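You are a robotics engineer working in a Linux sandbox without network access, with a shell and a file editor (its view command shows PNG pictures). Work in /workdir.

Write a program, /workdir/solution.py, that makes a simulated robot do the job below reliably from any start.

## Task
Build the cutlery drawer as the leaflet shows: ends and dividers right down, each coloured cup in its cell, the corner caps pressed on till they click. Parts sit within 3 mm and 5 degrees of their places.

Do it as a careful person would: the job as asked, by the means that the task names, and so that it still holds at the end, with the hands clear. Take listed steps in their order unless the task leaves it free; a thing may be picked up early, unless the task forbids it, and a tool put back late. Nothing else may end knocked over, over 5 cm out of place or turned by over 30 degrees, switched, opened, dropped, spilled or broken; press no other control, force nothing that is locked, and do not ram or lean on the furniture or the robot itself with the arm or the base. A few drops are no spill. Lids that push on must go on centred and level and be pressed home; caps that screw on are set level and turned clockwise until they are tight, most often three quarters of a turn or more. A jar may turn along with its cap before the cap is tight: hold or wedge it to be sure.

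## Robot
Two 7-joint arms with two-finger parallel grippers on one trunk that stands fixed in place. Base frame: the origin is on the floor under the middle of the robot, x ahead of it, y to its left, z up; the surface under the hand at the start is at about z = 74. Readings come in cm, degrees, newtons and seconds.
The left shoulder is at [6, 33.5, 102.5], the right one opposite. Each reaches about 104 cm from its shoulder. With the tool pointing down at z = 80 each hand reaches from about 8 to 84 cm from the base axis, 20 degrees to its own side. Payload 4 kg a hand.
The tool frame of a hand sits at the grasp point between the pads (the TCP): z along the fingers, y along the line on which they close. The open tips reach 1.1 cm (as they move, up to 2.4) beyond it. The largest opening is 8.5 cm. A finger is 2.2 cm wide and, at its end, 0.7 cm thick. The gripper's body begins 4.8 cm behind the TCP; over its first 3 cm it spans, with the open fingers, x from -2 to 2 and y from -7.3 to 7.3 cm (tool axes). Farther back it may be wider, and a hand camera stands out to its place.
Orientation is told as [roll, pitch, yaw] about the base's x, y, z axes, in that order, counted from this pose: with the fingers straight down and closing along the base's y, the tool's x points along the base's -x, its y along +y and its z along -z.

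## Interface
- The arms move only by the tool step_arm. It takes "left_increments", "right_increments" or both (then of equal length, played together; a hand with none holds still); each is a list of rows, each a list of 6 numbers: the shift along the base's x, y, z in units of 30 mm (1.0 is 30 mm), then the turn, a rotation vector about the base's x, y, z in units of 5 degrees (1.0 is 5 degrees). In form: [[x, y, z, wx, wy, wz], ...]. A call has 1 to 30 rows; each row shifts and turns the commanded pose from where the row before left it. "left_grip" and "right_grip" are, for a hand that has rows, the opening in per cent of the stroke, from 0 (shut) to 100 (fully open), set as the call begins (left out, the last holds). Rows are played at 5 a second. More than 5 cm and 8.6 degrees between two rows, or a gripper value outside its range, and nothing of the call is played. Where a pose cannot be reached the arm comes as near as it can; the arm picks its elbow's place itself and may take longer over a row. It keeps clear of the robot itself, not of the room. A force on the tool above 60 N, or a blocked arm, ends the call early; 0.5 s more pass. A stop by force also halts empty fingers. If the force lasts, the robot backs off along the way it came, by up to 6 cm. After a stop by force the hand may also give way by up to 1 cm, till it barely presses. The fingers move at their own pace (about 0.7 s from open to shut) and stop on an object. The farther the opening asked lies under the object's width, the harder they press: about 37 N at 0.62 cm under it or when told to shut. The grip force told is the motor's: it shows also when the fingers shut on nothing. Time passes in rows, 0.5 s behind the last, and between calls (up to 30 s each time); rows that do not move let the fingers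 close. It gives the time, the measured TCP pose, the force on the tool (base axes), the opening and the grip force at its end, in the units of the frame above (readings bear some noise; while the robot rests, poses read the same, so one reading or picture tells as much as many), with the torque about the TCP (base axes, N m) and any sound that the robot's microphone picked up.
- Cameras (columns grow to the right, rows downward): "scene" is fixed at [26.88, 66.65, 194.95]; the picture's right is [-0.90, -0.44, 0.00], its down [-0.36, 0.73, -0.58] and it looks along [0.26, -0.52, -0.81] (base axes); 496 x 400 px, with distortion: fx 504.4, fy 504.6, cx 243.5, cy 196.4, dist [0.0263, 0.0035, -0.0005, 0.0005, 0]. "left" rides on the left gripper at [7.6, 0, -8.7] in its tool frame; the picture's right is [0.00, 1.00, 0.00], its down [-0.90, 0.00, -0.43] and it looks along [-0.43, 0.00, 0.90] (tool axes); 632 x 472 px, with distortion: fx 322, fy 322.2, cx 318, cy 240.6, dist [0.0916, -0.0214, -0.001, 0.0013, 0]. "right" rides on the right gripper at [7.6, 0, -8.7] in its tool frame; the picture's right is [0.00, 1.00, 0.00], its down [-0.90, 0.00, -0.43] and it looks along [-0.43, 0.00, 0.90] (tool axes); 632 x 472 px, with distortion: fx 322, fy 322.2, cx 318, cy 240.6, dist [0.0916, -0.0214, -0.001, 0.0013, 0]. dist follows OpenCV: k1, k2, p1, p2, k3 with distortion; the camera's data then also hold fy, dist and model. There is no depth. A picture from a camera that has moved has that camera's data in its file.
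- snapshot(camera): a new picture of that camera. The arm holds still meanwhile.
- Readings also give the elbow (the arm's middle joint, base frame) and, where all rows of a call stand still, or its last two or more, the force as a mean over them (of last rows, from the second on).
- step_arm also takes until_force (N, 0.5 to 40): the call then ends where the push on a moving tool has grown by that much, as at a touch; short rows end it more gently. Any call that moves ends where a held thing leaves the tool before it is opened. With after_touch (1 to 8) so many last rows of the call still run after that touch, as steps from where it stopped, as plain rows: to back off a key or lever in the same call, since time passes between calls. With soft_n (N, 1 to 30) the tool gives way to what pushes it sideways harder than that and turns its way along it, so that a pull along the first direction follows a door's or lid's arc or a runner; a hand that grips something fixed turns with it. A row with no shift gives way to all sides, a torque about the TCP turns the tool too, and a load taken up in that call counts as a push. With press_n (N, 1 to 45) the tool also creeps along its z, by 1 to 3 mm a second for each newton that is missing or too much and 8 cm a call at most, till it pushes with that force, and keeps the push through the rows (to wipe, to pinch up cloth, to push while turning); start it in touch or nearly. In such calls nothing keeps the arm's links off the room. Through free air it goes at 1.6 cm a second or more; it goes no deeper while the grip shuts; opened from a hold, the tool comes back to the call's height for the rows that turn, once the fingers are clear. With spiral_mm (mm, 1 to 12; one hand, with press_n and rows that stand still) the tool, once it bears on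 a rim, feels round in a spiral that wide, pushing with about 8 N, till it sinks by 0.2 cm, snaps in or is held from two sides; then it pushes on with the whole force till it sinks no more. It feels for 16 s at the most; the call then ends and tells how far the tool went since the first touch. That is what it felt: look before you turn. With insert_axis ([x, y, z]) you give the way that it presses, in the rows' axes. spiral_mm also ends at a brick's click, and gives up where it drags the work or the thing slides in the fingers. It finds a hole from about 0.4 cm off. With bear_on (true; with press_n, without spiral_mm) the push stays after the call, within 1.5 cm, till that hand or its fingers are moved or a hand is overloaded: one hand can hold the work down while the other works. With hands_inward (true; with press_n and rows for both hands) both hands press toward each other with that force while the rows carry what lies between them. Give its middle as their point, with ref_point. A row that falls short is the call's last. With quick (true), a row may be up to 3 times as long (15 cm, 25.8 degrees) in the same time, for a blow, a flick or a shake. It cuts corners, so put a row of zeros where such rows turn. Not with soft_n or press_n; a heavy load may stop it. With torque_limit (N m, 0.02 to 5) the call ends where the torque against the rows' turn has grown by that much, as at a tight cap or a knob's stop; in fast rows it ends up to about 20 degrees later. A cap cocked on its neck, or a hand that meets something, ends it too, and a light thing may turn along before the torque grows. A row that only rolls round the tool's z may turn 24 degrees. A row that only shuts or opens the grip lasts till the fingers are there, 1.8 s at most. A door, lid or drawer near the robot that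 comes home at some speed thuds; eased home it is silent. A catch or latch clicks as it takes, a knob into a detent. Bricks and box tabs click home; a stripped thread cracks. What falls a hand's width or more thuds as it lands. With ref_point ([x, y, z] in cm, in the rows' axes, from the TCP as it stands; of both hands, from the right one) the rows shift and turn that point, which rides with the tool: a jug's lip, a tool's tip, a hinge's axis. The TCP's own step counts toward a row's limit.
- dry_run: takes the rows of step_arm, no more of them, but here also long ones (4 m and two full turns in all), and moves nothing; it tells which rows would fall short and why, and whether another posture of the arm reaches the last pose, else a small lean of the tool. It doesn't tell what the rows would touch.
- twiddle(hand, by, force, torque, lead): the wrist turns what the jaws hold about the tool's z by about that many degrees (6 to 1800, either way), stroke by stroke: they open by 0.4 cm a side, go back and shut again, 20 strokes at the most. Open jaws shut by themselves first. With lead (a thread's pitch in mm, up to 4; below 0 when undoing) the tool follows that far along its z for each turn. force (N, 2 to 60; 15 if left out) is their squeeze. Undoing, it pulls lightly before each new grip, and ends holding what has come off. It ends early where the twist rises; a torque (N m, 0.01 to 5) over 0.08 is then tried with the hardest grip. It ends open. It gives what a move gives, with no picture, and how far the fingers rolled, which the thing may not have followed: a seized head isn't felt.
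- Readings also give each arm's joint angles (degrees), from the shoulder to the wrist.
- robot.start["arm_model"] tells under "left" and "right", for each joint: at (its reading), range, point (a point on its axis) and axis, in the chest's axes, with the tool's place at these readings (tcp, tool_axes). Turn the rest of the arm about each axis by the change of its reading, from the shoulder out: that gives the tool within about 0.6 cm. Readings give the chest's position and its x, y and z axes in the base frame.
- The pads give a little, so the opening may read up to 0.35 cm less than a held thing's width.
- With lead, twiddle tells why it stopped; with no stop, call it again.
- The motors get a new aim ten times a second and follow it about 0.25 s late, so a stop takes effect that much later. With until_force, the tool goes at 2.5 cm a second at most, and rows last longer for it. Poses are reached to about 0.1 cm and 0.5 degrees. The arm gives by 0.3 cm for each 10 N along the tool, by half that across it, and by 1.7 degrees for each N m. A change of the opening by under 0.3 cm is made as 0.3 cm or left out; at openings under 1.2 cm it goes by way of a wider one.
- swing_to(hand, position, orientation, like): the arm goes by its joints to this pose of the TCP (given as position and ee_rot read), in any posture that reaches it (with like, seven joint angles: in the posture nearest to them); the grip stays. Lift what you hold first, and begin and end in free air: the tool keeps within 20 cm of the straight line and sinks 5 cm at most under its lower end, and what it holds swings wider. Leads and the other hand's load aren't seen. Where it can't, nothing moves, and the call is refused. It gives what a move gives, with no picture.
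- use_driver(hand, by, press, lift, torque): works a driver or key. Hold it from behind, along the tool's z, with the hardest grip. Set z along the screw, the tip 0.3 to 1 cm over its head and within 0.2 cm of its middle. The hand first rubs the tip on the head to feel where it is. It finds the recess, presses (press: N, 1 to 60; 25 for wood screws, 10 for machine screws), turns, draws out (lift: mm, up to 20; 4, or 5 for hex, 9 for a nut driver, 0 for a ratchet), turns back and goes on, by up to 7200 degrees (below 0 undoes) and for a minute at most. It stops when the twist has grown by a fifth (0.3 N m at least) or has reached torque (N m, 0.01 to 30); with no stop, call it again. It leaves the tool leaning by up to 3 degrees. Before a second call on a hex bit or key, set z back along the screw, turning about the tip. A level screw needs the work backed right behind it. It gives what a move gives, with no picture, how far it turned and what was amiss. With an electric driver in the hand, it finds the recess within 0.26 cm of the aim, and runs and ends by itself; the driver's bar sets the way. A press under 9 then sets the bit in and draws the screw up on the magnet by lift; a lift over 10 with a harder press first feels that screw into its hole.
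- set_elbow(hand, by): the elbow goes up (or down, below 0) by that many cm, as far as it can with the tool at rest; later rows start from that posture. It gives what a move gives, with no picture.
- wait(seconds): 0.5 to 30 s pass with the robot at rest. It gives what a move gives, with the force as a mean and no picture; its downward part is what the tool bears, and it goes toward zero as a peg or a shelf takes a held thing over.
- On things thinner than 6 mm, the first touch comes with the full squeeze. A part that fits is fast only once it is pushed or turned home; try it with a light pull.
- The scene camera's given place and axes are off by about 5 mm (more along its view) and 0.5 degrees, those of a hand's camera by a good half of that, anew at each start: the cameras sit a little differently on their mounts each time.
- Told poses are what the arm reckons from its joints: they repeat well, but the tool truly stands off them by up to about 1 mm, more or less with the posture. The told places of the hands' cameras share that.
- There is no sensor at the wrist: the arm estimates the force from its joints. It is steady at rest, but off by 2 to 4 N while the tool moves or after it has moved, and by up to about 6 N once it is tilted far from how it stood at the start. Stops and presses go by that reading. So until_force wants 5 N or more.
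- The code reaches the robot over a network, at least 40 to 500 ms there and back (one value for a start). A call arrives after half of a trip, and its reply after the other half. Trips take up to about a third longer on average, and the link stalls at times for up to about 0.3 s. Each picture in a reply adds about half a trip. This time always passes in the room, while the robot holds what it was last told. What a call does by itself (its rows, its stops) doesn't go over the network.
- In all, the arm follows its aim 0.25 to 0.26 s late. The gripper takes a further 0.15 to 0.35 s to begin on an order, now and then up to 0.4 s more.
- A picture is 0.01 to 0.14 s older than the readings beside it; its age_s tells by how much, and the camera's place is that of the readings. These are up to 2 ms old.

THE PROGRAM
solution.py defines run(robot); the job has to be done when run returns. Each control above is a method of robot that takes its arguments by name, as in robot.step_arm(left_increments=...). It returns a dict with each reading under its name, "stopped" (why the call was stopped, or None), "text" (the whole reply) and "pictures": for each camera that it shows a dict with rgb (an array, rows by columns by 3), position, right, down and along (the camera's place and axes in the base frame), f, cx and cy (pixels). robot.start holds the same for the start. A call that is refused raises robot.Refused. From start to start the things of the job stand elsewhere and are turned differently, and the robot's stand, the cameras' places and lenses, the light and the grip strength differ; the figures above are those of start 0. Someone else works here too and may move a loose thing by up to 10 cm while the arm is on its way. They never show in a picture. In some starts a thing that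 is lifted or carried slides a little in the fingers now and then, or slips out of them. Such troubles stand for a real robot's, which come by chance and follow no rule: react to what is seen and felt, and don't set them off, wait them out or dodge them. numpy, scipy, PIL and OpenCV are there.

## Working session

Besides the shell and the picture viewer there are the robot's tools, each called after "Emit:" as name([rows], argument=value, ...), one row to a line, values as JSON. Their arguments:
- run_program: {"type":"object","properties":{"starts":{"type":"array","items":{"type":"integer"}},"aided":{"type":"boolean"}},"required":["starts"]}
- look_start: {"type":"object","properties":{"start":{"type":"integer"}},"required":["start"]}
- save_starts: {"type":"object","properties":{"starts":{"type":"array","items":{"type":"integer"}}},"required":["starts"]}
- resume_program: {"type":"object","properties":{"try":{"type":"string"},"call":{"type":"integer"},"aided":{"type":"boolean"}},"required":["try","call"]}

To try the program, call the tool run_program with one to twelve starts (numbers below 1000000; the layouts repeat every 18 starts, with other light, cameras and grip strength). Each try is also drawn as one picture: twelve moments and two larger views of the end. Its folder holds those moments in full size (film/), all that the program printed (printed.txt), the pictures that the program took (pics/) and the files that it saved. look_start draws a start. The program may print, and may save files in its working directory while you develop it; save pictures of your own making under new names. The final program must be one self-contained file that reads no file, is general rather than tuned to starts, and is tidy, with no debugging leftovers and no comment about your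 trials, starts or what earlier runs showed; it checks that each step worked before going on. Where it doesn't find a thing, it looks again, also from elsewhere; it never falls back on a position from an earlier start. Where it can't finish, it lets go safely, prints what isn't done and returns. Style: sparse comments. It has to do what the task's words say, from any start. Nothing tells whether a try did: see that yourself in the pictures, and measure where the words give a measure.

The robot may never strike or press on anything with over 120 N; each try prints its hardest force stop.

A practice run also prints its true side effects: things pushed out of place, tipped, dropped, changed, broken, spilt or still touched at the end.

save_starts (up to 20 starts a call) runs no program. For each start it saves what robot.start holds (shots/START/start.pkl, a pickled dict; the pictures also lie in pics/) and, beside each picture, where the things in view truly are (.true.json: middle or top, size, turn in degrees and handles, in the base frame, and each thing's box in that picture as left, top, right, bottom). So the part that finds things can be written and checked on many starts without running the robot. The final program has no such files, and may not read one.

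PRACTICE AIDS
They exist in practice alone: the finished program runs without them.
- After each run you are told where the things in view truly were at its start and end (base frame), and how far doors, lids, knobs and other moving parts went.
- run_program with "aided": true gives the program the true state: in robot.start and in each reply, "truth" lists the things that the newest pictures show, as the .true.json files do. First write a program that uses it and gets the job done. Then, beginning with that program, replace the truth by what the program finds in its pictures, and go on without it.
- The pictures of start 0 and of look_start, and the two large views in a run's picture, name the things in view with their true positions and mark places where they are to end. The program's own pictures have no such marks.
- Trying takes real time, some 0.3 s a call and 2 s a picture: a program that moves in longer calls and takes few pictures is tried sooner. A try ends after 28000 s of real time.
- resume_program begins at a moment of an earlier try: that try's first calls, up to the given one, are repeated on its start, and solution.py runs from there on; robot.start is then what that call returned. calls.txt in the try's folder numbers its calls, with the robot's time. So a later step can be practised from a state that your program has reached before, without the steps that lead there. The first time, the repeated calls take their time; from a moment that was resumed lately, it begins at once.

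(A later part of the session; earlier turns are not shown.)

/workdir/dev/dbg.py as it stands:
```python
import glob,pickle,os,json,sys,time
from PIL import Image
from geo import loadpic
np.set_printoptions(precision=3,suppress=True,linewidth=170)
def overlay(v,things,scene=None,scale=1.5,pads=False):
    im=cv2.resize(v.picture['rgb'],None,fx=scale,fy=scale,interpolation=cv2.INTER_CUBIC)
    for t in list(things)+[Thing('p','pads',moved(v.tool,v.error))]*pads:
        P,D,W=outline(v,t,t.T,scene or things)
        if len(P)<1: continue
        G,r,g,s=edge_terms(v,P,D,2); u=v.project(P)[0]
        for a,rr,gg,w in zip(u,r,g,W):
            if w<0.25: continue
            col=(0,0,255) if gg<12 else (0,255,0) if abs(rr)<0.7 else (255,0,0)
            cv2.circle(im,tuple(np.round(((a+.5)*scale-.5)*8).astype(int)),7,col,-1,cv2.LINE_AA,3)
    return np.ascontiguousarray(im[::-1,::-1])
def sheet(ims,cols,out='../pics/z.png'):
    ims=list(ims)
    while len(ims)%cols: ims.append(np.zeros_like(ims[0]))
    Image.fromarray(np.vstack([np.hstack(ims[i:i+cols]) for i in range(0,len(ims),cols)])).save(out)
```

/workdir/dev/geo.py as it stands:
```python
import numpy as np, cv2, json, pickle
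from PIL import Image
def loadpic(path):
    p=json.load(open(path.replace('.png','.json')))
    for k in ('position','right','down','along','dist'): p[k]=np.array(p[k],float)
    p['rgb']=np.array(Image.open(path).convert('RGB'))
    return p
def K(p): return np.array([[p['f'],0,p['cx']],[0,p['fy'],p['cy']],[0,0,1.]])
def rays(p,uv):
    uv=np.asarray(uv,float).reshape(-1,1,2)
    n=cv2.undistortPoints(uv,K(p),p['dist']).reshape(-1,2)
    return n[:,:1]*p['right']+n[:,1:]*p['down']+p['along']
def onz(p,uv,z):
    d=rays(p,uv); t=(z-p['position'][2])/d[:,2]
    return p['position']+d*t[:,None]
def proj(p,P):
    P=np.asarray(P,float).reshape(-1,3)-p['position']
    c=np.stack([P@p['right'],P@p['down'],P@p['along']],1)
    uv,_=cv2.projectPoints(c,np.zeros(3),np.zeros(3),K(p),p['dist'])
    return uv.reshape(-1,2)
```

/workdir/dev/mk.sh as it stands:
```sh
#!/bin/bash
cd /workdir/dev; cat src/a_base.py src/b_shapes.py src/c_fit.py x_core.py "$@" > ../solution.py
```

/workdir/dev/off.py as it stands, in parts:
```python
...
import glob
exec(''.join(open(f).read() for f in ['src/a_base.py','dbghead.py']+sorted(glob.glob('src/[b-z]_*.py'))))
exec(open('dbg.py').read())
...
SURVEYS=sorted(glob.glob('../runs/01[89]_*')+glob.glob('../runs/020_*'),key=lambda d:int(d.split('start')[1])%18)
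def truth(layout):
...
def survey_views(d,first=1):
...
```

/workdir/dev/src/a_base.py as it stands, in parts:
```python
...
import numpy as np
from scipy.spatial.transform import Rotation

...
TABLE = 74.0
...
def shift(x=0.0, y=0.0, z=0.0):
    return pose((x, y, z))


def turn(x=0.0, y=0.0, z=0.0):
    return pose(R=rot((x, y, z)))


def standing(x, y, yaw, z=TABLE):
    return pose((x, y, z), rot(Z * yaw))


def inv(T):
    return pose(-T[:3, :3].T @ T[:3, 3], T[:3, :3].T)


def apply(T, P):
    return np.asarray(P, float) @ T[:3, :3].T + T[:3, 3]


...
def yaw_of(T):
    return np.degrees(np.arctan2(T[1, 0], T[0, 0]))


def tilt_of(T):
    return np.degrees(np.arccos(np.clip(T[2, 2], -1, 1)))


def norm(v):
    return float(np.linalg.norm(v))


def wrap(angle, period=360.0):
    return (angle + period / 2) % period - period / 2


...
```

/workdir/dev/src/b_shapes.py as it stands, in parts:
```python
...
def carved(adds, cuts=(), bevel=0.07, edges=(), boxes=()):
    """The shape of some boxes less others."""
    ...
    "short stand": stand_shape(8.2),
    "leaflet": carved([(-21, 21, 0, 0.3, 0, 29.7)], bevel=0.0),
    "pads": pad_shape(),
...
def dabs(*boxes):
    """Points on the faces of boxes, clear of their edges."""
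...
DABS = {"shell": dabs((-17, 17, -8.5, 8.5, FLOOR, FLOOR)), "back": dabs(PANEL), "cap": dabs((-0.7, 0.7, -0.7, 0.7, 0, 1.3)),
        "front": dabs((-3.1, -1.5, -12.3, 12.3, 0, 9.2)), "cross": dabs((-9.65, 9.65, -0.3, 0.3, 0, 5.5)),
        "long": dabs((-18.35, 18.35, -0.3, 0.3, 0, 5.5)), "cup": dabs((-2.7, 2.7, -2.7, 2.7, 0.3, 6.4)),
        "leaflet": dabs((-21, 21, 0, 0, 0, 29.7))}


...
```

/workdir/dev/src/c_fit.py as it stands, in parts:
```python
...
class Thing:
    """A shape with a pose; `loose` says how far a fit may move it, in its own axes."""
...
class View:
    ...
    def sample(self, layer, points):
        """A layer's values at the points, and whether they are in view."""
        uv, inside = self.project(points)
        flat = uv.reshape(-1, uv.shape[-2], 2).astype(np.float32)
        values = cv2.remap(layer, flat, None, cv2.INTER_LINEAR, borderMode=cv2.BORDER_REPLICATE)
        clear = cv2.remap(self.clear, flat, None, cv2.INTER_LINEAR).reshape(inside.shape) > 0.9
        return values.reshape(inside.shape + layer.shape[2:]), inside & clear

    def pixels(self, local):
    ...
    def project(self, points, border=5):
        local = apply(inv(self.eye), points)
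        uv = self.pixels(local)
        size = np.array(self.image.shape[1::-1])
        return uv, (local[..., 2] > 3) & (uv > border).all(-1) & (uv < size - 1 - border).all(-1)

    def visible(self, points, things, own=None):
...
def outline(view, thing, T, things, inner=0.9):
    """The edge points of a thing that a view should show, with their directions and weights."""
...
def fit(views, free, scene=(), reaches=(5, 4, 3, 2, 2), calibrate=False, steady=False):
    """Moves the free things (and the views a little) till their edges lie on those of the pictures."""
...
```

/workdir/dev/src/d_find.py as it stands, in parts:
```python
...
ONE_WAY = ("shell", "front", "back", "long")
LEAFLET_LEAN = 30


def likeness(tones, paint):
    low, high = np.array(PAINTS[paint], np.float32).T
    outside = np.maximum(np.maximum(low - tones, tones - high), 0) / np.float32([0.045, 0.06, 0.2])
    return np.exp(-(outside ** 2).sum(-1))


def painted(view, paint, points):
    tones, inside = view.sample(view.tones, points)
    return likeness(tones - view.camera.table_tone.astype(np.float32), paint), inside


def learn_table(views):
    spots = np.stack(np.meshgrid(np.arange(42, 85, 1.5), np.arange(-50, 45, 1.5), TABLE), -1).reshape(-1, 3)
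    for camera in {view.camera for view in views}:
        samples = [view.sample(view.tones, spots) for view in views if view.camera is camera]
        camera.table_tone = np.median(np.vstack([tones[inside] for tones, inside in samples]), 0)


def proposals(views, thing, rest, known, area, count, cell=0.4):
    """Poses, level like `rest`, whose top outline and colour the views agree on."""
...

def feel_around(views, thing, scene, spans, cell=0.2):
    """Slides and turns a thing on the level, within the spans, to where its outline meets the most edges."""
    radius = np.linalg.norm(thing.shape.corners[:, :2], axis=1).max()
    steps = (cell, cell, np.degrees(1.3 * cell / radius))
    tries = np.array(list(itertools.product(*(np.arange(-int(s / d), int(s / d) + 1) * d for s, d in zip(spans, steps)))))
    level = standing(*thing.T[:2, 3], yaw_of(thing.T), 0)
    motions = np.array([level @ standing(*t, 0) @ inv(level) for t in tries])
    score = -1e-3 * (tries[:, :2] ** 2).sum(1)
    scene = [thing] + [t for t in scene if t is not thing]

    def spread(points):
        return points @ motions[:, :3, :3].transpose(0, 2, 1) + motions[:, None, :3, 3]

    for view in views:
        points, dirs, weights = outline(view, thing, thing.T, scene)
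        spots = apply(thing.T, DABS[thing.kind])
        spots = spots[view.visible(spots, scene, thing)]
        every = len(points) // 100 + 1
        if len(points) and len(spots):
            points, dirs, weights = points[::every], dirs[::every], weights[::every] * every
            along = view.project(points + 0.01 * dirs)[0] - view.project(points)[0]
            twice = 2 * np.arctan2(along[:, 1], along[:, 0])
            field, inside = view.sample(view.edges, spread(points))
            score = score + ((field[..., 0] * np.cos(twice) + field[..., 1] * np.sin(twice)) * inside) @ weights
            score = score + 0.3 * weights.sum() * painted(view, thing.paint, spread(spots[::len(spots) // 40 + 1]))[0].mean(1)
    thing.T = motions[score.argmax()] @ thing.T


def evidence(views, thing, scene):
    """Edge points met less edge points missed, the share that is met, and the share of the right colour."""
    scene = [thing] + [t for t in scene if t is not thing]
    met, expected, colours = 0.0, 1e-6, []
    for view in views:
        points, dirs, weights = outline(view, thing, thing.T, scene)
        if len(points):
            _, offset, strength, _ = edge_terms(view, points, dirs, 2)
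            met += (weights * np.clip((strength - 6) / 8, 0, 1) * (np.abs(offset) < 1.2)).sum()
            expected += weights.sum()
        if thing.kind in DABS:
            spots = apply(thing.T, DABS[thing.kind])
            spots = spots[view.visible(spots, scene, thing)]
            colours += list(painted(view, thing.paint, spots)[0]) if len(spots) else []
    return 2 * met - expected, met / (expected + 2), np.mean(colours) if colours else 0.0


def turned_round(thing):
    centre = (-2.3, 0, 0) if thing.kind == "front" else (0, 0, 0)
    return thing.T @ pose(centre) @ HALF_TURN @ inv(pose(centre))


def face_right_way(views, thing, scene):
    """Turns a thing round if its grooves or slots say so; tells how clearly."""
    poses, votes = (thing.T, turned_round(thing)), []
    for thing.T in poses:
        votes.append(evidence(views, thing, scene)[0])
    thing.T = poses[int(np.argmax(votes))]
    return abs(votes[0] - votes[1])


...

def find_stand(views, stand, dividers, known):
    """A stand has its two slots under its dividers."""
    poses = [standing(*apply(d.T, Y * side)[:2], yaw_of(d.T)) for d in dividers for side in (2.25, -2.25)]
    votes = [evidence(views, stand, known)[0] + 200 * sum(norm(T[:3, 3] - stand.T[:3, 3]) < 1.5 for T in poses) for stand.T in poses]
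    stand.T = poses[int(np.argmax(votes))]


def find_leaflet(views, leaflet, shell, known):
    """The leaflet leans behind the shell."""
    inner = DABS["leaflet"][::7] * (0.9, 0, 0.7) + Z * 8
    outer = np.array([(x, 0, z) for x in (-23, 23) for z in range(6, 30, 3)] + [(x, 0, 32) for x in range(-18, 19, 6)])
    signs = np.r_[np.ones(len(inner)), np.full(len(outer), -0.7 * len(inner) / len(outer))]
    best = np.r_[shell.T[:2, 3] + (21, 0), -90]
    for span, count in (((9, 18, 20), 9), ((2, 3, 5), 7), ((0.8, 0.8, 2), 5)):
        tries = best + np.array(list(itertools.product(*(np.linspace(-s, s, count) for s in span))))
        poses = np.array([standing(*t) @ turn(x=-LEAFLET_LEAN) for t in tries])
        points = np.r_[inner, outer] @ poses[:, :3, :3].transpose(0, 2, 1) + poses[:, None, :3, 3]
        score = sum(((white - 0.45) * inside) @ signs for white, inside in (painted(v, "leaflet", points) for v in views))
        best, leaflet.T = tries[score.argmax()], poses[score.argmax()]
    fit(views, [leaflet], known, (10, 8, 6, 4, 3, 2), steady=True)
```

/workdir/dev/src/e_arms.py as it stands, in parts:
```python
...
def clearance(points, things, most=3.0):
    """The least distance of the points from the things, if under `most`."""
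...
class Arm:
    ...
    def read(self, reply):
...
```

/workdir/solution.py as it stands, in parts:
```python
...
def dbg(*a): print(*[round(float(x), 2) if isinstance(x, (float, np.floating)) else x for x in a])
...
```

View /workdir/pics/z.png

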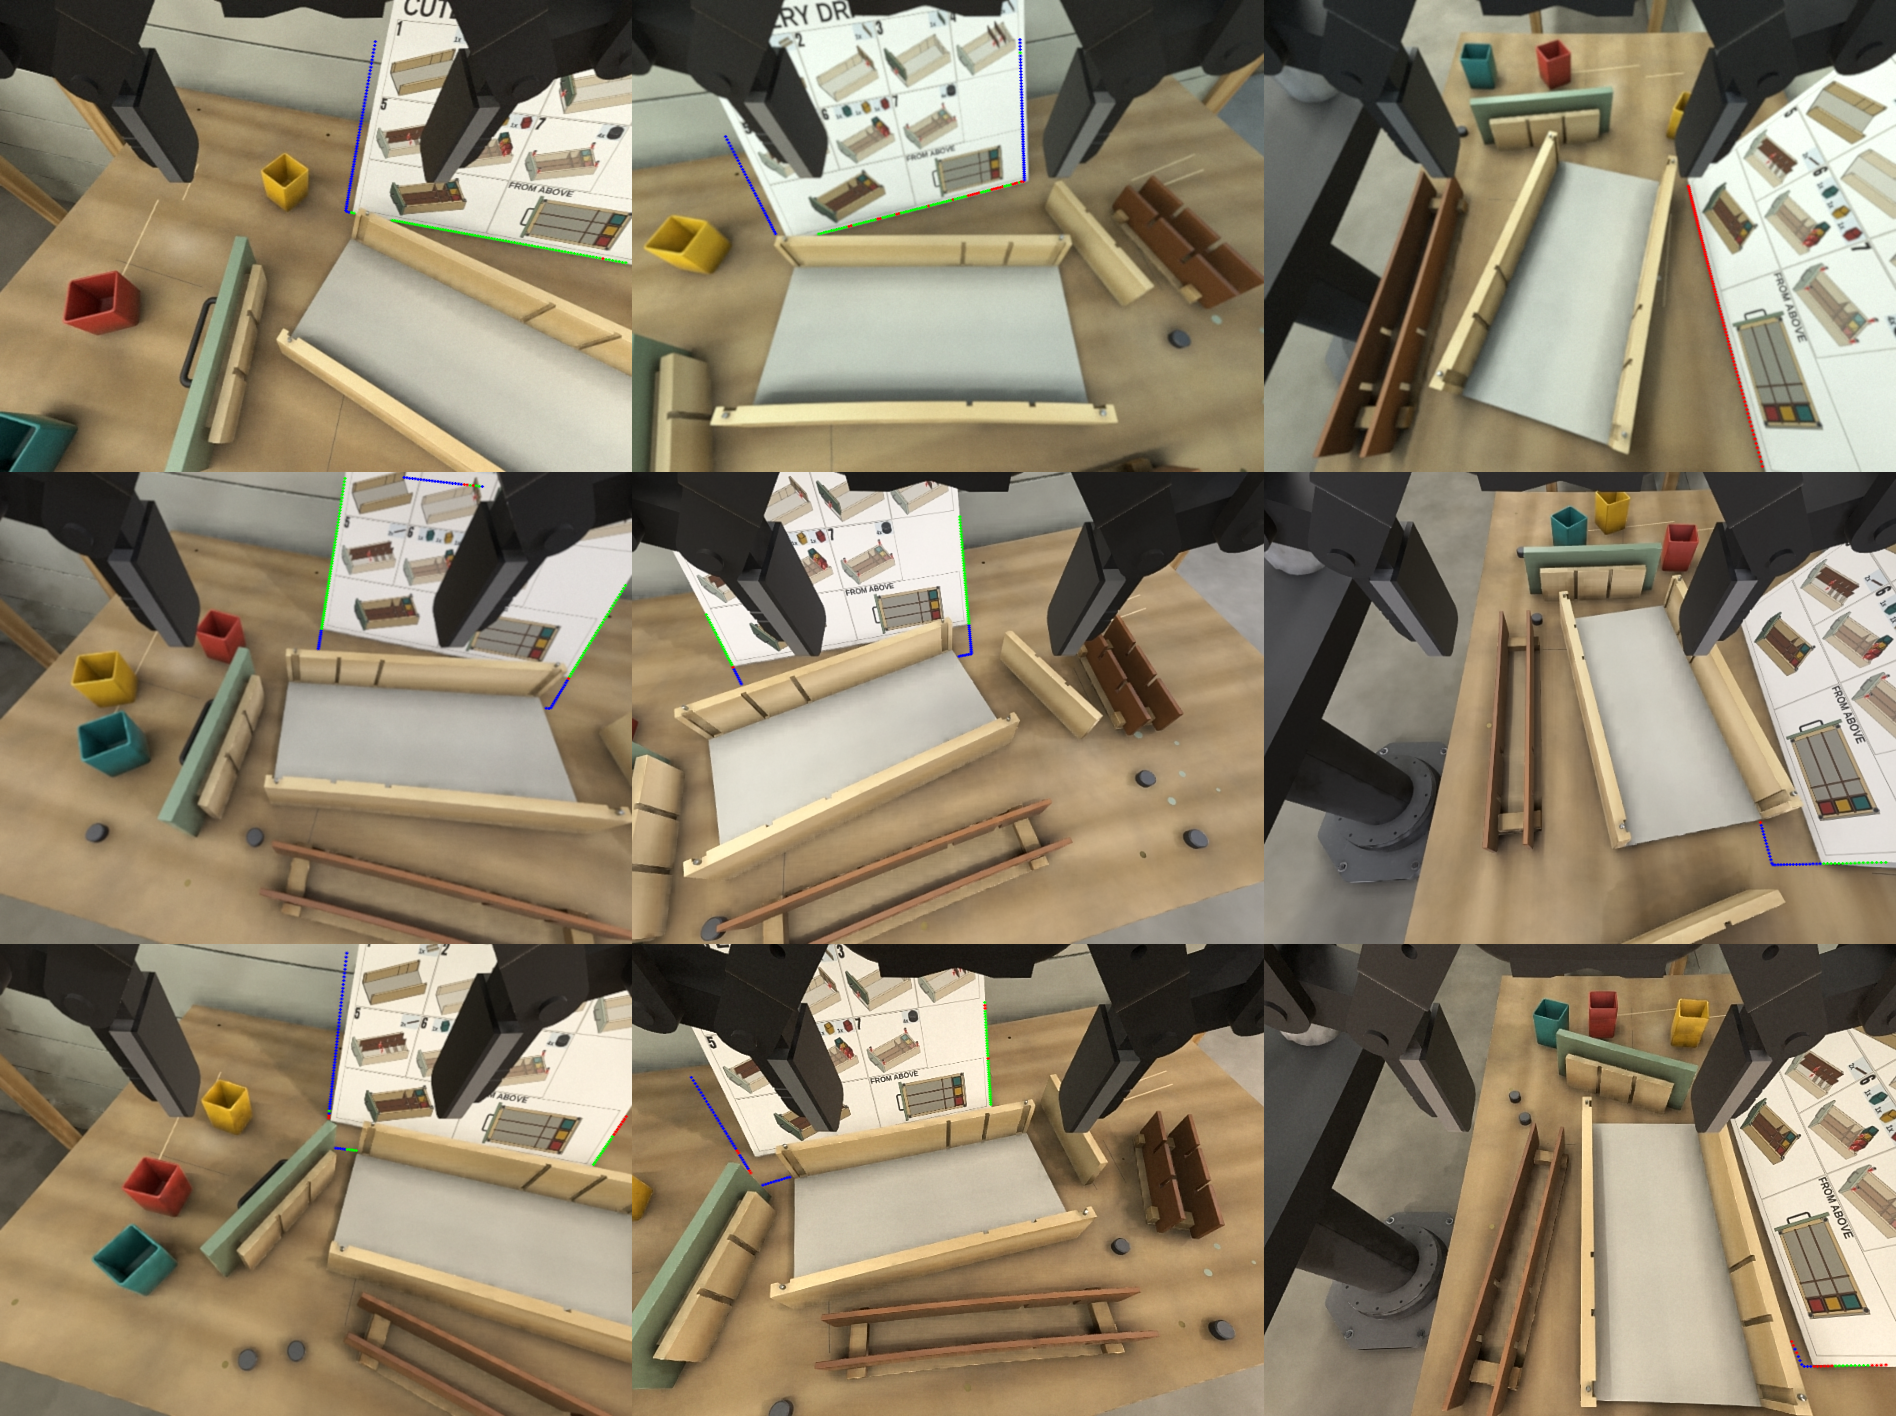

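```bash
cd /workdir/dev; cat > t11.py <<'E'
exec(open('off.py').read())
from scipy.optimize import minimize
import geo
for L in (2,9,0,4,11):
    vs=survey_views(SURVEYS[L]); known,lf,errs=pickle.load(open(f'/tmp/found{L}.pkl','rb'))
    vs[0].camera.error,vs[-1].camera.error=errs; learn_table(vs)
    sc=loadpic(SURVEYS[L]+'/pics/000_scene.png')
    data=[]
    for v in vs:
        w=likeness(v.tones-v.camera.table_tone.astype(np.float32),'leaflet')
        w=cv2.morphologyEx(w,cv2.MORPH_CLOSE,np.ones((5,5))); 
        m=(v.clear>0.9).astype(np.uint8)
        for k in known:
            if k.kind=='shell':
                uv=v.project(apply(k.T,k.shape.corners))[0]; cv2.fillConvexPoly(m,cv2.convexHull(np.round(uv).astype(np.int32)),0)
        data.append((v,cv2.resize((w-0.4)*m,None,fx=.5,fy=.5,interpolation=cv2.INTER_AREA)))
    g=sc['rgb'].min(2).astype(np.float32); sw=cv2.morphologyEx(np.clip((g-170)/30,0,1),cv2.MORPH_CLOSE,np.ones((7,7)))-0.5
    def cost(p):
        T=standing(*p[:3])@turn(x=-p[3]); s=0
        C=apply(T,[(-p[4]/2,0,0),(p[4]/2,0,0),(p[4]/2,0,p[5]),(-p[4]/2,0,p[5])])
        P=np.vstack([np.linspace(C[i],C[(i+1)%4],12) for i in range(4)])
        for v,d in data:
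            loc=apply(inv(v.eye),P); ok=(loc[:,2]>5)&(np.abs(loc[:,:2]/loc[:,2:]).max(1)<1.4)
            if ok.sum()<3: continue
            m=np.zeros(d.shape,np.uint8); cv2.fillPoly(m,[np.round(v.pixels(loc[ok])*8).astype(np.int32)],255,cv2.LINE_AA,4); s+=(m*d).sum()/255
        m=np.zeros(sw.shape,np.uint8); cv2.fillPoly(m,[np.round(geo.proj(sc,P)*16).astype(np.int32)],255,cv2.LINE_AA,4); s+=(m*sw).sum()/255
        return -s
    p=np.r_[known[0].T[:2,3]+(18,0),-90,35,42,33]
    for k in range(3):
        r=minimize(cost,p,method='Nelder-Mead',options=dict(initial_simplex=np.r_[[p],p+np.diag([3,3,6,6,3,3])/(k+1)],maxfev=900,xatol=.03,fatol=1)); p=r.x
    print(L,p[:2]-known[0].T[:2,3],p[2:],round(yaw_of(known[0].T)),r.fun)
E
python3 t11.py
```

```text
2 [20.712 -3.452] [-88.203  27.982  41.764  30.54 ] -106 -16687.501953125
9 [19.468 -1.855] [-90.863  19.348  41.697  31.955] 100 -7739.6455078125
0 [16.526  4.929] [-88.815  26.04   41.851  30.722] -90 -11364.7021484375
4 [19.684  5.13 ] [-86.497  25.367  41.603  30.693] 79 -14524.9482421875
11 [18.684  8.817] [-94.346  29.015  41.712  30.158] -100 -8582.240234375
```

```bash
cd /workdir/dev; python3 - <<'E'
s=open('src/a_base.py').read()
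s=s.replace("from scipy.spatial","from scipy.optimize import minimize\nfrom scipy.spatial")
open('src/a_base.py','w').write(s)
s=open('src/b_shapes.py').read()
s=s.replace('carved([(-21, 21, 0, 0.3, 0, 29.7)], bevel=0.0)','carved([(-20.9, 20.9, 0, 0.3, 0, 30.2)], bevel=0.0)')
s=s.replace(''',
        "leaflet": dabs((-21, 21, 0, 0, 0, 29.7))}''','}')
open('src/b_shapes.py','w').write(s)
s=open('src/d_find.py').read()
s=s.replace('LEAFLET_LEAN = 30\n','CUPS = ("teal", "yellow", "red")\n')
s=s[:s.index('def find_leaflet')]+'''def find_leaflet(views, leaflet, shell):
    """Lays the sheet's outline round the white that leans behind the shell."""
    whites = []
    for view in views:
        white = likeness(view.tones - view.camera.table_tone.astype(np.float32), "leaflet")
        white = (cv2.morphologyEx(white, cv2.MORPH_CLOSE, np.ones((5, 5))) - 0.4) * (view.clear > 0.9)
        hull = cv2.convexHull(view.project(apply(shell.T, shell.shape.corners))[0].astype(np.int32))
        whites.append(cv2.resize(cv2.fillConvexPoly(white, hull, 0), None, fx=0.5, fy=0.5, interpolation=cv2.INTER_AREA))
    corners = leaflet.shape.corners[[0, 4, 5, 1, 0]]
    border = np.vstack([np.linspace(a, b, 20) for a, b in zip(corners, corners[1:])])

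    def cost(p):
        leaflet.T, total = standing(*p[:3]) @ turn(x=-p[3]), (p[3] - 25) ** 2 + (p[2] + 90) ** 2
        for view, white in zip(views, whites):
            local = apply(inv(view.eye), apply(leaflet.T, border))
            local[:, 2] = np.maximum(local[:, 2], np.abs(local[:, :2]).max(1) / 1.5)
            polygon = np.round(view.pixels(local) * 8).astype(np.int32)
            total -= (cv2.fillPoly(np.zeros(white.shape, np.uint8), [polygon], 255, cv2.LINE_AA, 4) * white).sum() / 255
        return total

    best = np.r_[shell.T[:2, 3] + (18, 0), -90, 25]
    for size in (1, 0.5, 0.25):
        simplex = np.r_[[best], best + np.diag([4, 5, 6, 6]) * size]
        best = minimize(cost, best, method="Nelder-Mead", options=dict(initial_simplex=simplex, xatol=0.05, fatol=2)).x
    cost(best)
    fit(views, [leaflet], [shell], (5, 4, 3, 2), steady=True)
'''
a=s.index('def feel_around'); b=s.index('def evidence')
s=s[:a]+'''def feel_around(views, thing, scene, spans, cell=0.2):
    """Slides and turns a thing on the level, within the spans, to where it meets the most edges and its colour."""
    radius = np.linalg.norm(thing.shape.corners[:, :2], axis=1).max()
    steps = (cell, cell, np.degrees(1.3 * cell / radius))
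    tries = np.array(list(itertools.product(*(np.arange(-int(s / d), int(s / d) + 1) * d for s, d in zip(spans, steps)))))
    level = standing(*thing.T[:2, 3], yaw_of(thing.T), 0)
    motions = np.array([level @ standing(*t, 0) @ inv(level) for t in tries])
    score = -1e-3 * (tries[:, :2] ** 2).sum(1)
    scene = [thing] + [t for t in scene if t is not thing]

    def spread(points):
        return points @ motions[:, :3, :3].transpose(0, 2, 1) + motions[:, None, :3, 3]

    for view in views:
        points, dirs, weights = outline(view, thing, thing.T, scene)
        spots = apply(thing.T, DABS[thing.kind])
        spots = spots[view.visible(spots, scene, thing)]
        if len(points) and len(spots):
            groups = [np.flatnonzero(np.abs(dirs @ thing.T[:3, :3]).argmax(1) == axis) for axis in range(3)]
            some = np.concatenate([group[::len(group) // 45 + 1] for group in groups])
            points, dirs, weights = points[some], dirs[some], weights[some]
            along = view.project(points + 0.01 * dirs)[0] - view.project(points)[0]
            twice = 2 * np.arctan2(along[:, 1], along[:, 0])
            field, inside = view.sample(view.edges, spread(points))
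            score = score + ((field[..., 0] * np.cos(twice) + field[..., 1] * np.sin(twice)) * inside) @ weights
            score = score + 0.3 * weights.sum() * painted(view, thing.paint, spread(spots[::len(spots) // 30 + 1]))[0].mean(1)
    thing.T = motions[score.argmax()] @ thing.T


'''+s[b:]
a=s.index('def face_right_way'); b=s.index('def find_stand')
s=s[:a]+'''def close_in(views, thing, scene, either_way=False):
    """Fits a thing from a rough pose; with `either_way` its grooves or slots say which way round it stands."""
    seeing = sorted(views, key=lambda v: -len(outline(v, thing, thing.T, scene)[0]))[:6]
    size = thing.shape.hi[:2]
    tried = []
    for thing.T in [thing.T] + [turned_round(thing)] * (either_way and thing.kind in ONE_WAY):
        feel_around(seeing, thing, scene, (*np.clip(size / 10, 0.8, 1.6), 0 if thing.kind == "cap" else 35 / size.max()))
        fit(seeing, [thing], scene, (3, 2, 2), steady=True)
        tried.append((evidence(views, thing, scene), thing.T))
    (votes, share, colour), thing.T = max(tried, key=lambda t: t[0])
    thing.margin = votes - min(t[0][0] for t in tried)
    return share * min(1, colour / 0.55)


def find(views, thing, rests, known, area, count=6):
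    """Puts the thing where the views show it best; tells whether that is good enough."""
    tried = []
    for rest in rests:
        for thing.T in proposals(views, thing, rest, known, area, count):
            score = close_in(views, thing, known, either_way=True)
            tried.append((score * (clearance(apply(thing.T, thing.shape.skin), known, 1) > -0.25), thing.T, thing.margin))
            if DEBUG: dbg("     ", thing.T[:3, 3], yaw_of(thing.T), score, tried[-1][0])  # dbg
            if tried[-1][0] > ENOUGH.get(thing.kind, 0.5) + 0.1:
                break
    thing.score, thing.T, thing.margin = max(tried, key=lambda t: t[0])
    thing.lost = thing.score < ENOUGH.get(thing.kind, 0.5)
    return not thing.lost


'''+s[b:]
s=s.replace('CUPS = ','ENOUGH = {"shell": 0.42, "cap": 0.62, "long": 0.58, "cross": 0.58, "back": 0.6}\nCUPS = ')
open('src/d_find.py','w').write(s)
E
cat > t7.py <<'E'
exec(open('off.py').read())
DEBUG=len(sys.argv)>2
AREA=((18,102),(-74,66))
for L in eval(sys.argv[1]):
    t0=time.time(); vs=survey_views(SURVEYS[L]); W=truth(L); learn_table(vs); known=[]; out=[]
    for name,kind,z in [('shell','shell',0),('front','front',0),('teal','cup',0),('yellow','cup',0),('red','cup',0),('long','long',.5),('long','long',.5),('cross','cross',.5),('cross','cross',.5),('back','back',0)]+[('cap','cap',0)]*4:
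        t=Thing(name,kind,None,paint=name); t1=time.time()
        ok=find(vs,t,[shift(z=TABLE+z)],known,AREA); m=t.margin
        w=min((w for w in W if w.kind==kind),key=lambda w:norm(w.T[:3,3]-t.T[:3,3]))
        e=norm(w.T[:3,3]-t.T[:3,3]); ye=wrap(yaw_of(w.T)-yaw_of(t.T),{'cup':90,'cross':180,'cap':0.01}.get(kind,360))
        out.append(f"{name[:3]} {t.score:.2f}"+(f"/{m:.0f}" if m else '')+(f" !!{e:.1f},{ye:.0f}" if e>0.4 or abs(ye)>4.5 else ''))
        if ok: known.append(t)
        if kind=='shell':
            fit(vs,known,reaches=(4,3,2),calibrate=True)
            lf=Thing('leaflet','leaflet',None,loose=(1,1,.2,3,.2,3)); find_leaflet(vs,lf,known[0]); known.append(lf)
    for k,sk in (('long','long stand'),('cross','short stand')):
        st=Thing(sk,sk,None); find_stand(vs,st,[t for t in known if t.kind==k],known); known.append(st)
        w=[w for w in W if w.kind==sk][0]; e=norm(w.T[:3,3]-st.T[:3,3])
        if e>0.4: out.append(f'!!{sk} {e:.1f}')
    print(L,' '.join(out),'| LF',np.round(lf.T[:3,3]-known[0].T[:3,3],1),round(yaw_of(lf.T),1),round(tilt_of(lf.T),1),round(lf.match,2),'t',round(time.time()-t0),flush=True)
    pickle.dump((known,lf,[v.camera.error for v in (vs[0],vs[-1])]),open(f'/tmp/found{L}.pkl','wb'))
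E
(python3 t7.py "range(0,18,2)" > /tmp/a.txt 2>&1 &  python3 t7.py "range(1,18,2)" > /tmp/b.txt 2>&1; wait); cat /tmp/a.txt /tmp/b.txt
cat > t10.py <<'E'
exec(open('off.py').read())
ims=[]
for L in range(18):
    vs=survey_views(SURVEYS[L]); known,lf,errs=pickle.load(open(f'/tmp/found{L}.pkl','rb'))
    vs[0].camera.error,vs[-1].camera.error=errs
    grid=apply(lf.T,np.stack(np.meshgrid(np.arange(-2,22,.08),[0],np.arange(14,-1,-.08)),-1)[0].transpose(1,0,2))
    v=max(vs,key=lambda v:len(v.visible(grid[::10,::10].reshape(-1,3),known,lf)))
    ims.append(v.sample(v.image,grid)[0].astype(np.uint8))
sheet(ims,5)
E
python3 t10.py
```

```text
0 she 0.64/563 fro 0.87/798 tea 0.82 yel 0.81 red 0.66 lon 0.92/72 lon 0.84/49 cro 0.87 cro 0.81 bac 0.90/129 cap 0.94 cap 0.95 cap 0.96 cap 0.95 | LF [15.8  5.1  0.7] -89.0 29.4 0.88 t 26
2 she 0.70/588 fro 0.74/696 tea 0.66 yel 0.73 red 0.71 lon 0.81/90 lon 0.77/74 cro 0.87 cro 0.83 bac 0.95/208 cap 0.87 cap 0.78 cap 0.93 cap 0.48 | LF [20.  -3.4  0.8] -88.3 29.8 0.95 t 23
4 she 0.88/736 fro 0.86/968 tea 0.82 yel 0.80 red 0.70 lon 0.83/101 lon 0.84/93 cro 0.85 cro 0.87 bac 0.94/237 cap 0.87 cap 0.97 cap 0.91 cap 0.23 !!17.9,0 | LF [19.   5.1  0.7] -86.4 29.7 0.97 t 23
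6 she 0.77/634 fro 0.93/768 tea 0.64 yel 0.86 red 0.74 lon 0.92/73 lon 0.90/74 cro 0.82 cro 0.88 bac 0.95/240 cap 0.90 cap 0.93 cap 0.97 cap 0.95 | LF [18.9 -7.7  0.7] -100.4 29.5 0.96 t 21
8 she 0.89/576 fro 0.84/902 tea 0.81 yel 0.86 red 0.79 lon 0.86/63 lon 0.92/67 cro 0.81 cro 0.84 bac 0.95/103 cap 0.96 cap 0.97 cap 0.95 cap 0.93 | LF [15.1 -3.6  0.4] -89.6 29.4 0.86 t 22
10 she 0.63/307 fro 0.91/836 tea 0.66 yel 0.60 !!0.4,0 red 0.74 lon 0.83/54 lon 0.84/70 cro 0.86 cro 0.84 bac 0.91/170 cap 0.98 cap 0.92 cap 0.95 cap 0.97 | LF [18.1 -7.6  0.7] -80.9 29.6 0.9 t 25
12 she 0.69/422 fro 0.93/657 tea 0.80 yel 0.92 red 0.75 lon 0.87/77 lon 0.83/82 cro 0.86 cro 0.85 bac 0.96/153 cap 0.96 cap 0.92 cap 0.98 cap 0.90 | LF [16.4  2.1  0.7] -91.6 29.6 0.86 t 20
14 she 0.90/779 fro 0.92/822 tea 0.75 yel 0.89 red 0.70 lon 0.87/101 lon 0.88/160 cro 0.91 cro 0.81 bac 0.91/207 cap 0.98 cap 0.98 cap 0.94 cap 0.93 | LF [16.3  0.7  0.7] -90.9 29.8 0.9 t 22
16 she 0.73/560 fro 0.84/1000 tea 0.70 yel 0.84 red 0.77 lon 0.80/103 lon 0.82/128 cro 0.84 cro 0.85 bac 0.94/105 cap 0.96 cap 0.89 cap 0.97 cap 0.93 | LF [14.3  8.7  0.7] -91.4 29.8 0.86 t 22
1 she 0.69/491 fro 0.87/709 tea 0.75 yel 0.81 red 0.67 lon 0.85/131 lon 0.84/124 cro 0.74 cro 0.75 bac 0.86/175 cap 0.84 cap 0.83 cap 0.94 cap 0.97 | LF [19.1 10.6  0.5] -95.2 29.5 0.86 t 28
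3 she 0.81/695 fro 0.90/1263 tea 0.72 yel 0.84 red 0.84 lon 0.92/137 lon 0.89/104 cro 0.90 cro 0.92 bac 0.97/158 cap 0.98 cap 0.93 cap 0.96 cap 0.94 | LF [18.8  7.8  0.6] -89.7 29.8 0.93 t 23
5 she 0.92/573 fro 0.95/914 tea 0.76 yel 0.82 red 0.80 lon 0.91/79 lon 0.87/83 cro 0.90 cro 0.88 bac 0.94/97 cap 0.95 cap 0.93 cap 0.97 cap 0.24 !!57.5,0 | LF [20.9  3.9  0.5] -91.4 29.1 0.81 t 22
7 she 0.89/572 fro 0.95/639 tea 0.76 yel 0.83 red 0.71 lon 0.83/99 lon 0.86/99 cro 0.87 cro 0.83 bac 0.91/187 cap 0.90 cap 0.94 cap 0.94 cap 0.09 !!39.6,0 | LF [18.5  4.2  0.7] -92.9 29.8 0.94 t 21
9 she 0.74/482 fro 0.91/892 tea 0.71 yel 0.71 red 0.70 lon 0.84/63 lon 0.79/89 cro 0.86 cro 0.76 bac 0.94/215 cap 0.95 cap 0.98 cap 0.97 cap 0.97 | LF [18.6 -2.   0.7] -91.2 29.8 0.93 t 23
11 she 0.70/366 fro 0.89/735 tea 0.77 yel 0.76 red 0.57 lon 0.83/48 lon 0.73/45 cro 0.78 cro 0.76 bac 0.89/224 cap 0.95 cap 0.97 cap 0.94 cap 0.96 | LF [17.9  9.   0.6] -94.0 29.1 1.0 t 24
13 she 0.80/667 fro 0.88/1319 tea 0.72 yel 0.79 red 0.73 lon 0.90/83 lon 0.82/78 cro 0.85 cro 0.76 bac 0.94/146 cap 0.97 cap 0.91 cap 0.93 cap 0.91 | LF [19.3 10.8  0.6] -87.2 29.7 0.86 t 23
15 she 0.86/428 fro 0.94/1118 tea 0.73 yel 0.89 red 0.81 lon 0.92/55 lon 0.89/82 cro 0.77 cro 0.86 bac 0.93/196 cap 0.91 cap 0.97 cap 0.97 cap 0.95 | LF [21.4 -3.1  0.6] -87.4 29.2 1.0 t 22
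17 she 0.83/518 fro 0.93/1181 tea 0.80 yel 0.82 red 0.75 lon 0.94/65 lon 0.96/123 cro 0.89 cro 0.94 bac 0.95/212 cap 0.95 cap 0.94 cap 0.96 cap 0.35 !!26.3,0 | LF [15.4 -7.   0.7] -89.2 29.8 0.99 t 22
```

View /workdir/pics/z.png

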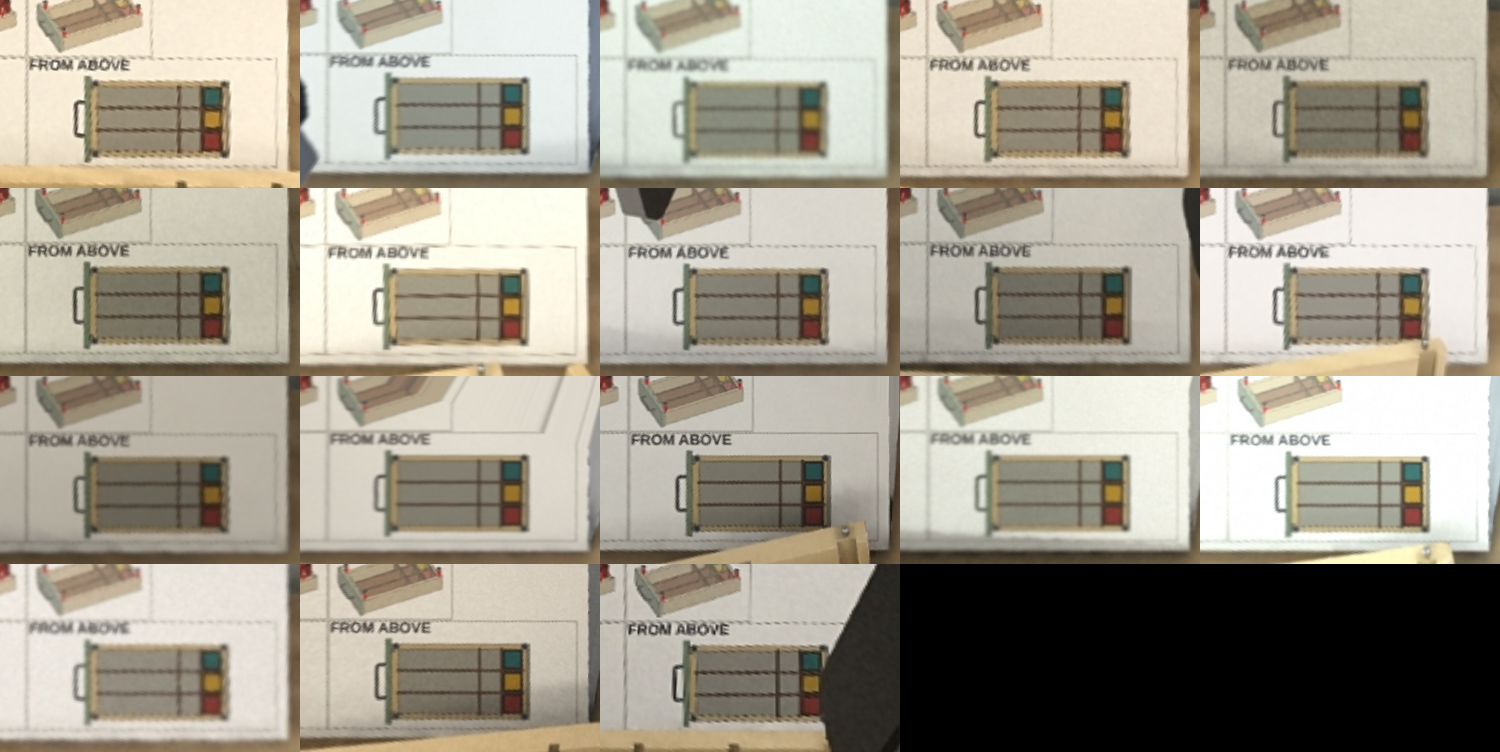

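```bash
cd /workdir/dev; cat x_core.py e7.py; cat ../runs/016_start8/printed.txt | head -40; tail -5 ../runs/016_start8/calls.txt | cut -c1-300
```

```text
# experimental motion core
class Bot:
    def __init__(s,robot):
        s.r=robot; s.last=robot.start; s.aim={h:s.at(h) for h in HANDS}; s.cams={h:Camera() for h in HANDS}; s.log=True
    def at(s,h): return pose(s.last[h+'_position'],Rotation.from_euler('xyz',s.last[h+'_ee_rot'],degrees=True).as_matrix()@DOWN)
    def play(s,h,poses,width=None,tag='',**kw):
        rows=[]; T=s.aim[h]
        for P in poses:
            g=gap(T,P); rows.append([float(v) for v in np.r_[g[:3]/3,g[3:]/5]]); T=P
        if width is not None: kw[h+'_grip']=float(np.clip(width/8.5*100,0,100))
        while rows:
            r=s.r.step_arm(**{h+'_increments':rows[:30]},**kw); rows=rows[30:]; s.last=r
            if r['stopped']: break
        e=gap(T,s.at(h))
        s.aim[h]=s.at(h) if r['stopped'] or norm(e[:3])>1.5 or 'press_n' in kw else T
        extra=[l for l in r['text'].split('\n') if l.split(':')[0] not in r or 'sound' in l or 'stopped' in l]
        if tag or r['stopped'] or norm(e[:3])>0.3: print(tag,h,'p',r[h+'_position'],'e',np.round(e,2),'F',r[h+'_contact_force'],'M',r[h+'_moment'],'w',r[h+'_width'],r[h+'_grip_force'],'t',r['clock'],extra)
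        return r
    def line(s,h,P,step=4.0,ang=8.0,spin=0,**kw):
        T=s.aim[h]
        if spin:
            n=int(abs(spin)/20)+1; s.play(h,[T@turn(z=-spin*(i+1)/n) for i in range(n)]); T=s.aim[h]
        g=gap(T,P); n=max(1,int(np.ceil(max(norm(g[:3])/step,norm(g[3:])/ang))))
        return s.play(h,[moved(T,g*(i+1)/n) for i in range(n)],**kw)
    def grip(s,h,w,**kw): return s.play(h,[s.aim[h]]*2,width=w,**kw)
    def snap(s,h):
        s.play(h,[s.aim[h]])
        r=s.r.snapshot(camera=h); s.truth=r.get('truth'); return View(r['pictures'][h],s.cams[h],s.last[h+'_width'])
def tool(p,yaw=0,pitch=0,roll=0): return pose(p,rot(Z*yaw)@rot(Y*pitch)@rot(X*roll)@DOWN)
def viewing(tgt,yaw,pitch,d,up=0.15):
    R=tool((0,0,0),yaw,pitch)[:3,:3]; C=R@MOUNT[:3,:3]
    return pose(np.array(tgt,float)-C[:,2]*d+C[:,1]*d*up-R@MOUNT[:3,3],R)
KIND={'drawer shell':'shell','drawer back':'back','cutlery drawer front':'front','cross divider':'cross','long divider':'long','drawer cup':'cup','corner cap':'cap','long stand':'long stand','short stand':'short stand'}
def from_truth(tr):
    tr=tr['things'] if isinstance(tr,dict) else tr
    out={}
    for a in tr:
        if a['name'] not in KIND: continue
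        k=KIND[a['name']]; T=standing(a['centre'][0],a['centre'][1],a['yaw'],a['foot_top_z'][0])
        if k=='front': T=T@shift(2.9)
        n=k if k not in ('cross','long','cup','cap') else k+str(sum(t.kind==k for t in out.values()))
        out[n]=Thing(n,k,T,loose=(1,1,.05,1,.05,3) if k in ('cross','long') else ON_TABLE)
    return out
def calib(b,W):
    vs=[]; c=W['shell'].T[:3,3]
    for h,s in (('right',-1),('left',1)):
        b.line(other(h),tool((40,-s*45,108)),spin=-180*s*(h=='left')*-1*0)
        b.line(h,viewing((c[0],c[1]+s*15,80),0,0,28)); vs.append(b.snap(h)); find_pads(vs[-1])
        b.line(h,viewing((c[0],c[1]+s*15,80),s*90,0,26)); vs.append(b.snap(h))
        b.line(h,viewing((c[0]-3,c[1]+s*15,80),s*175,0,24)); vs.append(b.snap(h))
        b.line(h,tool((45,s*35,108),s*90)); b.line(h,tool((40,s*45,108)))
    fit(vs,[],reaches=(3,2),calibrate=True)
    fit(vs,list(W.values()),reaches=(6,5,4,3,2,2),calibrate=True)
    print('cams',[np.round(c.error,3) for c in b.cams.values()])
def run(robot):
    np.set_printoptions(precision=2,suppress=True,linewidth=170)
    h='right'; c=np.array([56.727,-19.887,87.17])
    def go(d,n=1,still=1,w=0,**kw): return robot.step_arm(right_increments=[[float(v) for v in np.array(d)/3/n]+[0,0,w/5/n]]*n+[[0]*6]*still,**kw)
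    r=go((0,0,-0.6)); cur=np.array([0,0.0,0])
    for dx,dy,w in ((0,-0.1,0),(0,-0.2,0),(0.2,0.3,0),(-0.2,0.1,1.3),(0,0.1,-1.3)):
        r=go((dx-cur[0],dy-cur[1],0),w=w-cur[2]); cur=np.array([dx,dy,w]); p0=np.array(r[h+'_position'])-c; f0=np.array(r[h+'_contact_force'])
        out=[f"{p0} {r[h+'_ee_rot'][2]}"]
        for k in range(4):
            r=go((0,0,-0.5),3,2); p=np.array(r[h+'_position'])-c; f=np.array(r[h+'_contact_force'])-f0
            out.append(f"{p}{np.round(f).astype(int)}")
        go((0,0,2.0),2,1)
        r=robot.snapshot(camera='left')
        print(dx,dy,w,' | '.join(out),[(t['centre'],t['tilt'],t['yaw']) for t in r['truth'] if t['centre'][2]>81 and 'cross' in t['name'] or 'shell' in t['name']])
    r=go((-cur[0],0.1-cur[1],0),w=-cur[2])
    r=go((0,0,-8),25,0,until_force=10); print(np.array(r[h+'_position'])-c,r[h+'_contact_force'],r['stopped'],r.get('heard'))
    r=go((0,0,0),1,3,right_grip=30); r=go((0,0,8),3); r=robot.snapshot(camera='left')
    print([(t['centre'],t['tilt'],t['yaw'],t['foot_top_z']) for t in r['truth'] if 'cross' in t['name'] or 'shell' in t['name']])
0 -0.1 0 [-0.07 -0.21  0.36] -1.9 | [-0.04 -0.18  0.  ][0 1 3] | [-0.01 -0.14 -0.73][-1  3  0] | [ 0.01 -0.17 -1.1 ][2 1 1] | [ 0.   -0.14 -1.71][0 1 0] [([57.1, -8.1, 78.1], 0, -92.0), ([56.6, -20.1, 84.6], 2, -2.0)]
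0 -0.2 0 [-0.02 -0.28  0.33] -1.9 | [-0.03 -0.24 -0.22][0 0 0] | [-0.03 -0.19 -0.6 ][0 1 4] | [-0.02 -0.27 -1.22][0 1 1] | [ 0.02 -0.26 -1.71][-1  0  0] [([57.1, -8.2, 78.1], 0, -92.0), ([56.6, -20.2, 84.6], 2, -2.0)]
0.2 0.3 0 [0.19 0.28 0.27] -1.9 | [ 0.17  0.29 -0.09][-1  0  3] | [ 0.17  0.23 -0.65][0 0 3] | [ 0.13  0.26 -1.15][-1  0  2] | [ 0.1   0.25 -1.62][-2  0  3] [([57.1, -8.2, 78.1], 0, -92.0), ([57.0, -19.7, 84.7], 9, -2.0)]
-0.2 0.1 1.3 [-0.24 -0.02  0.2 ] -0.9 | [-0.2  -0.02 -0.27][1 0 0] | [-0.22  0.04 -0.81][ 1 -1  1] | [-0.19  0.04 -1.29][1 0 2] | [-0.19  0.02 -1.68][-1  1  4] [([57.0, -8.2, 78.1], 0, -92.0), ([56.6, -19.9, 84.6], 9, -1.0)]
0 0.1 -1.3 [0.02 0.05 0.21] -3.3 | [-0.04  0.03 -0.3 ][0 0 0] | [-0.04  0.07 -0.8 ][0 0 1] | [ 0.03  0.02 -1.33][2 0 1] | [ 0.01 -0.01 -1.75][0 0 4] [([57.0, -8.2, 78.1], 0, -92.0), ([56.8, -19.9, 84.6], 9, -3.0)]
[ 0.1   0.02 -2.4 ] [2.0, -1.8, 0.3] stopped in row 11 (right hand): the force on the tool changed by as much as was asked; the commanded pose now lies on the row's line, as far along as the tool got None
[([56.9, -8.3, 78.1], 0, -92.0, [74.0, 82.2]), ([58.4, -38.4, 77.2], 0, -8.0, [74.5, 80.0]), ([57.1, -22.3, 78.6], 92, -9.0, [74.8, 82.4])]
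56 76.8 s step_arm
57 79.7 s step_arm
58 81.6 s step_arm
59 83.0 s step_arm
60 83.1 s snapshot
```

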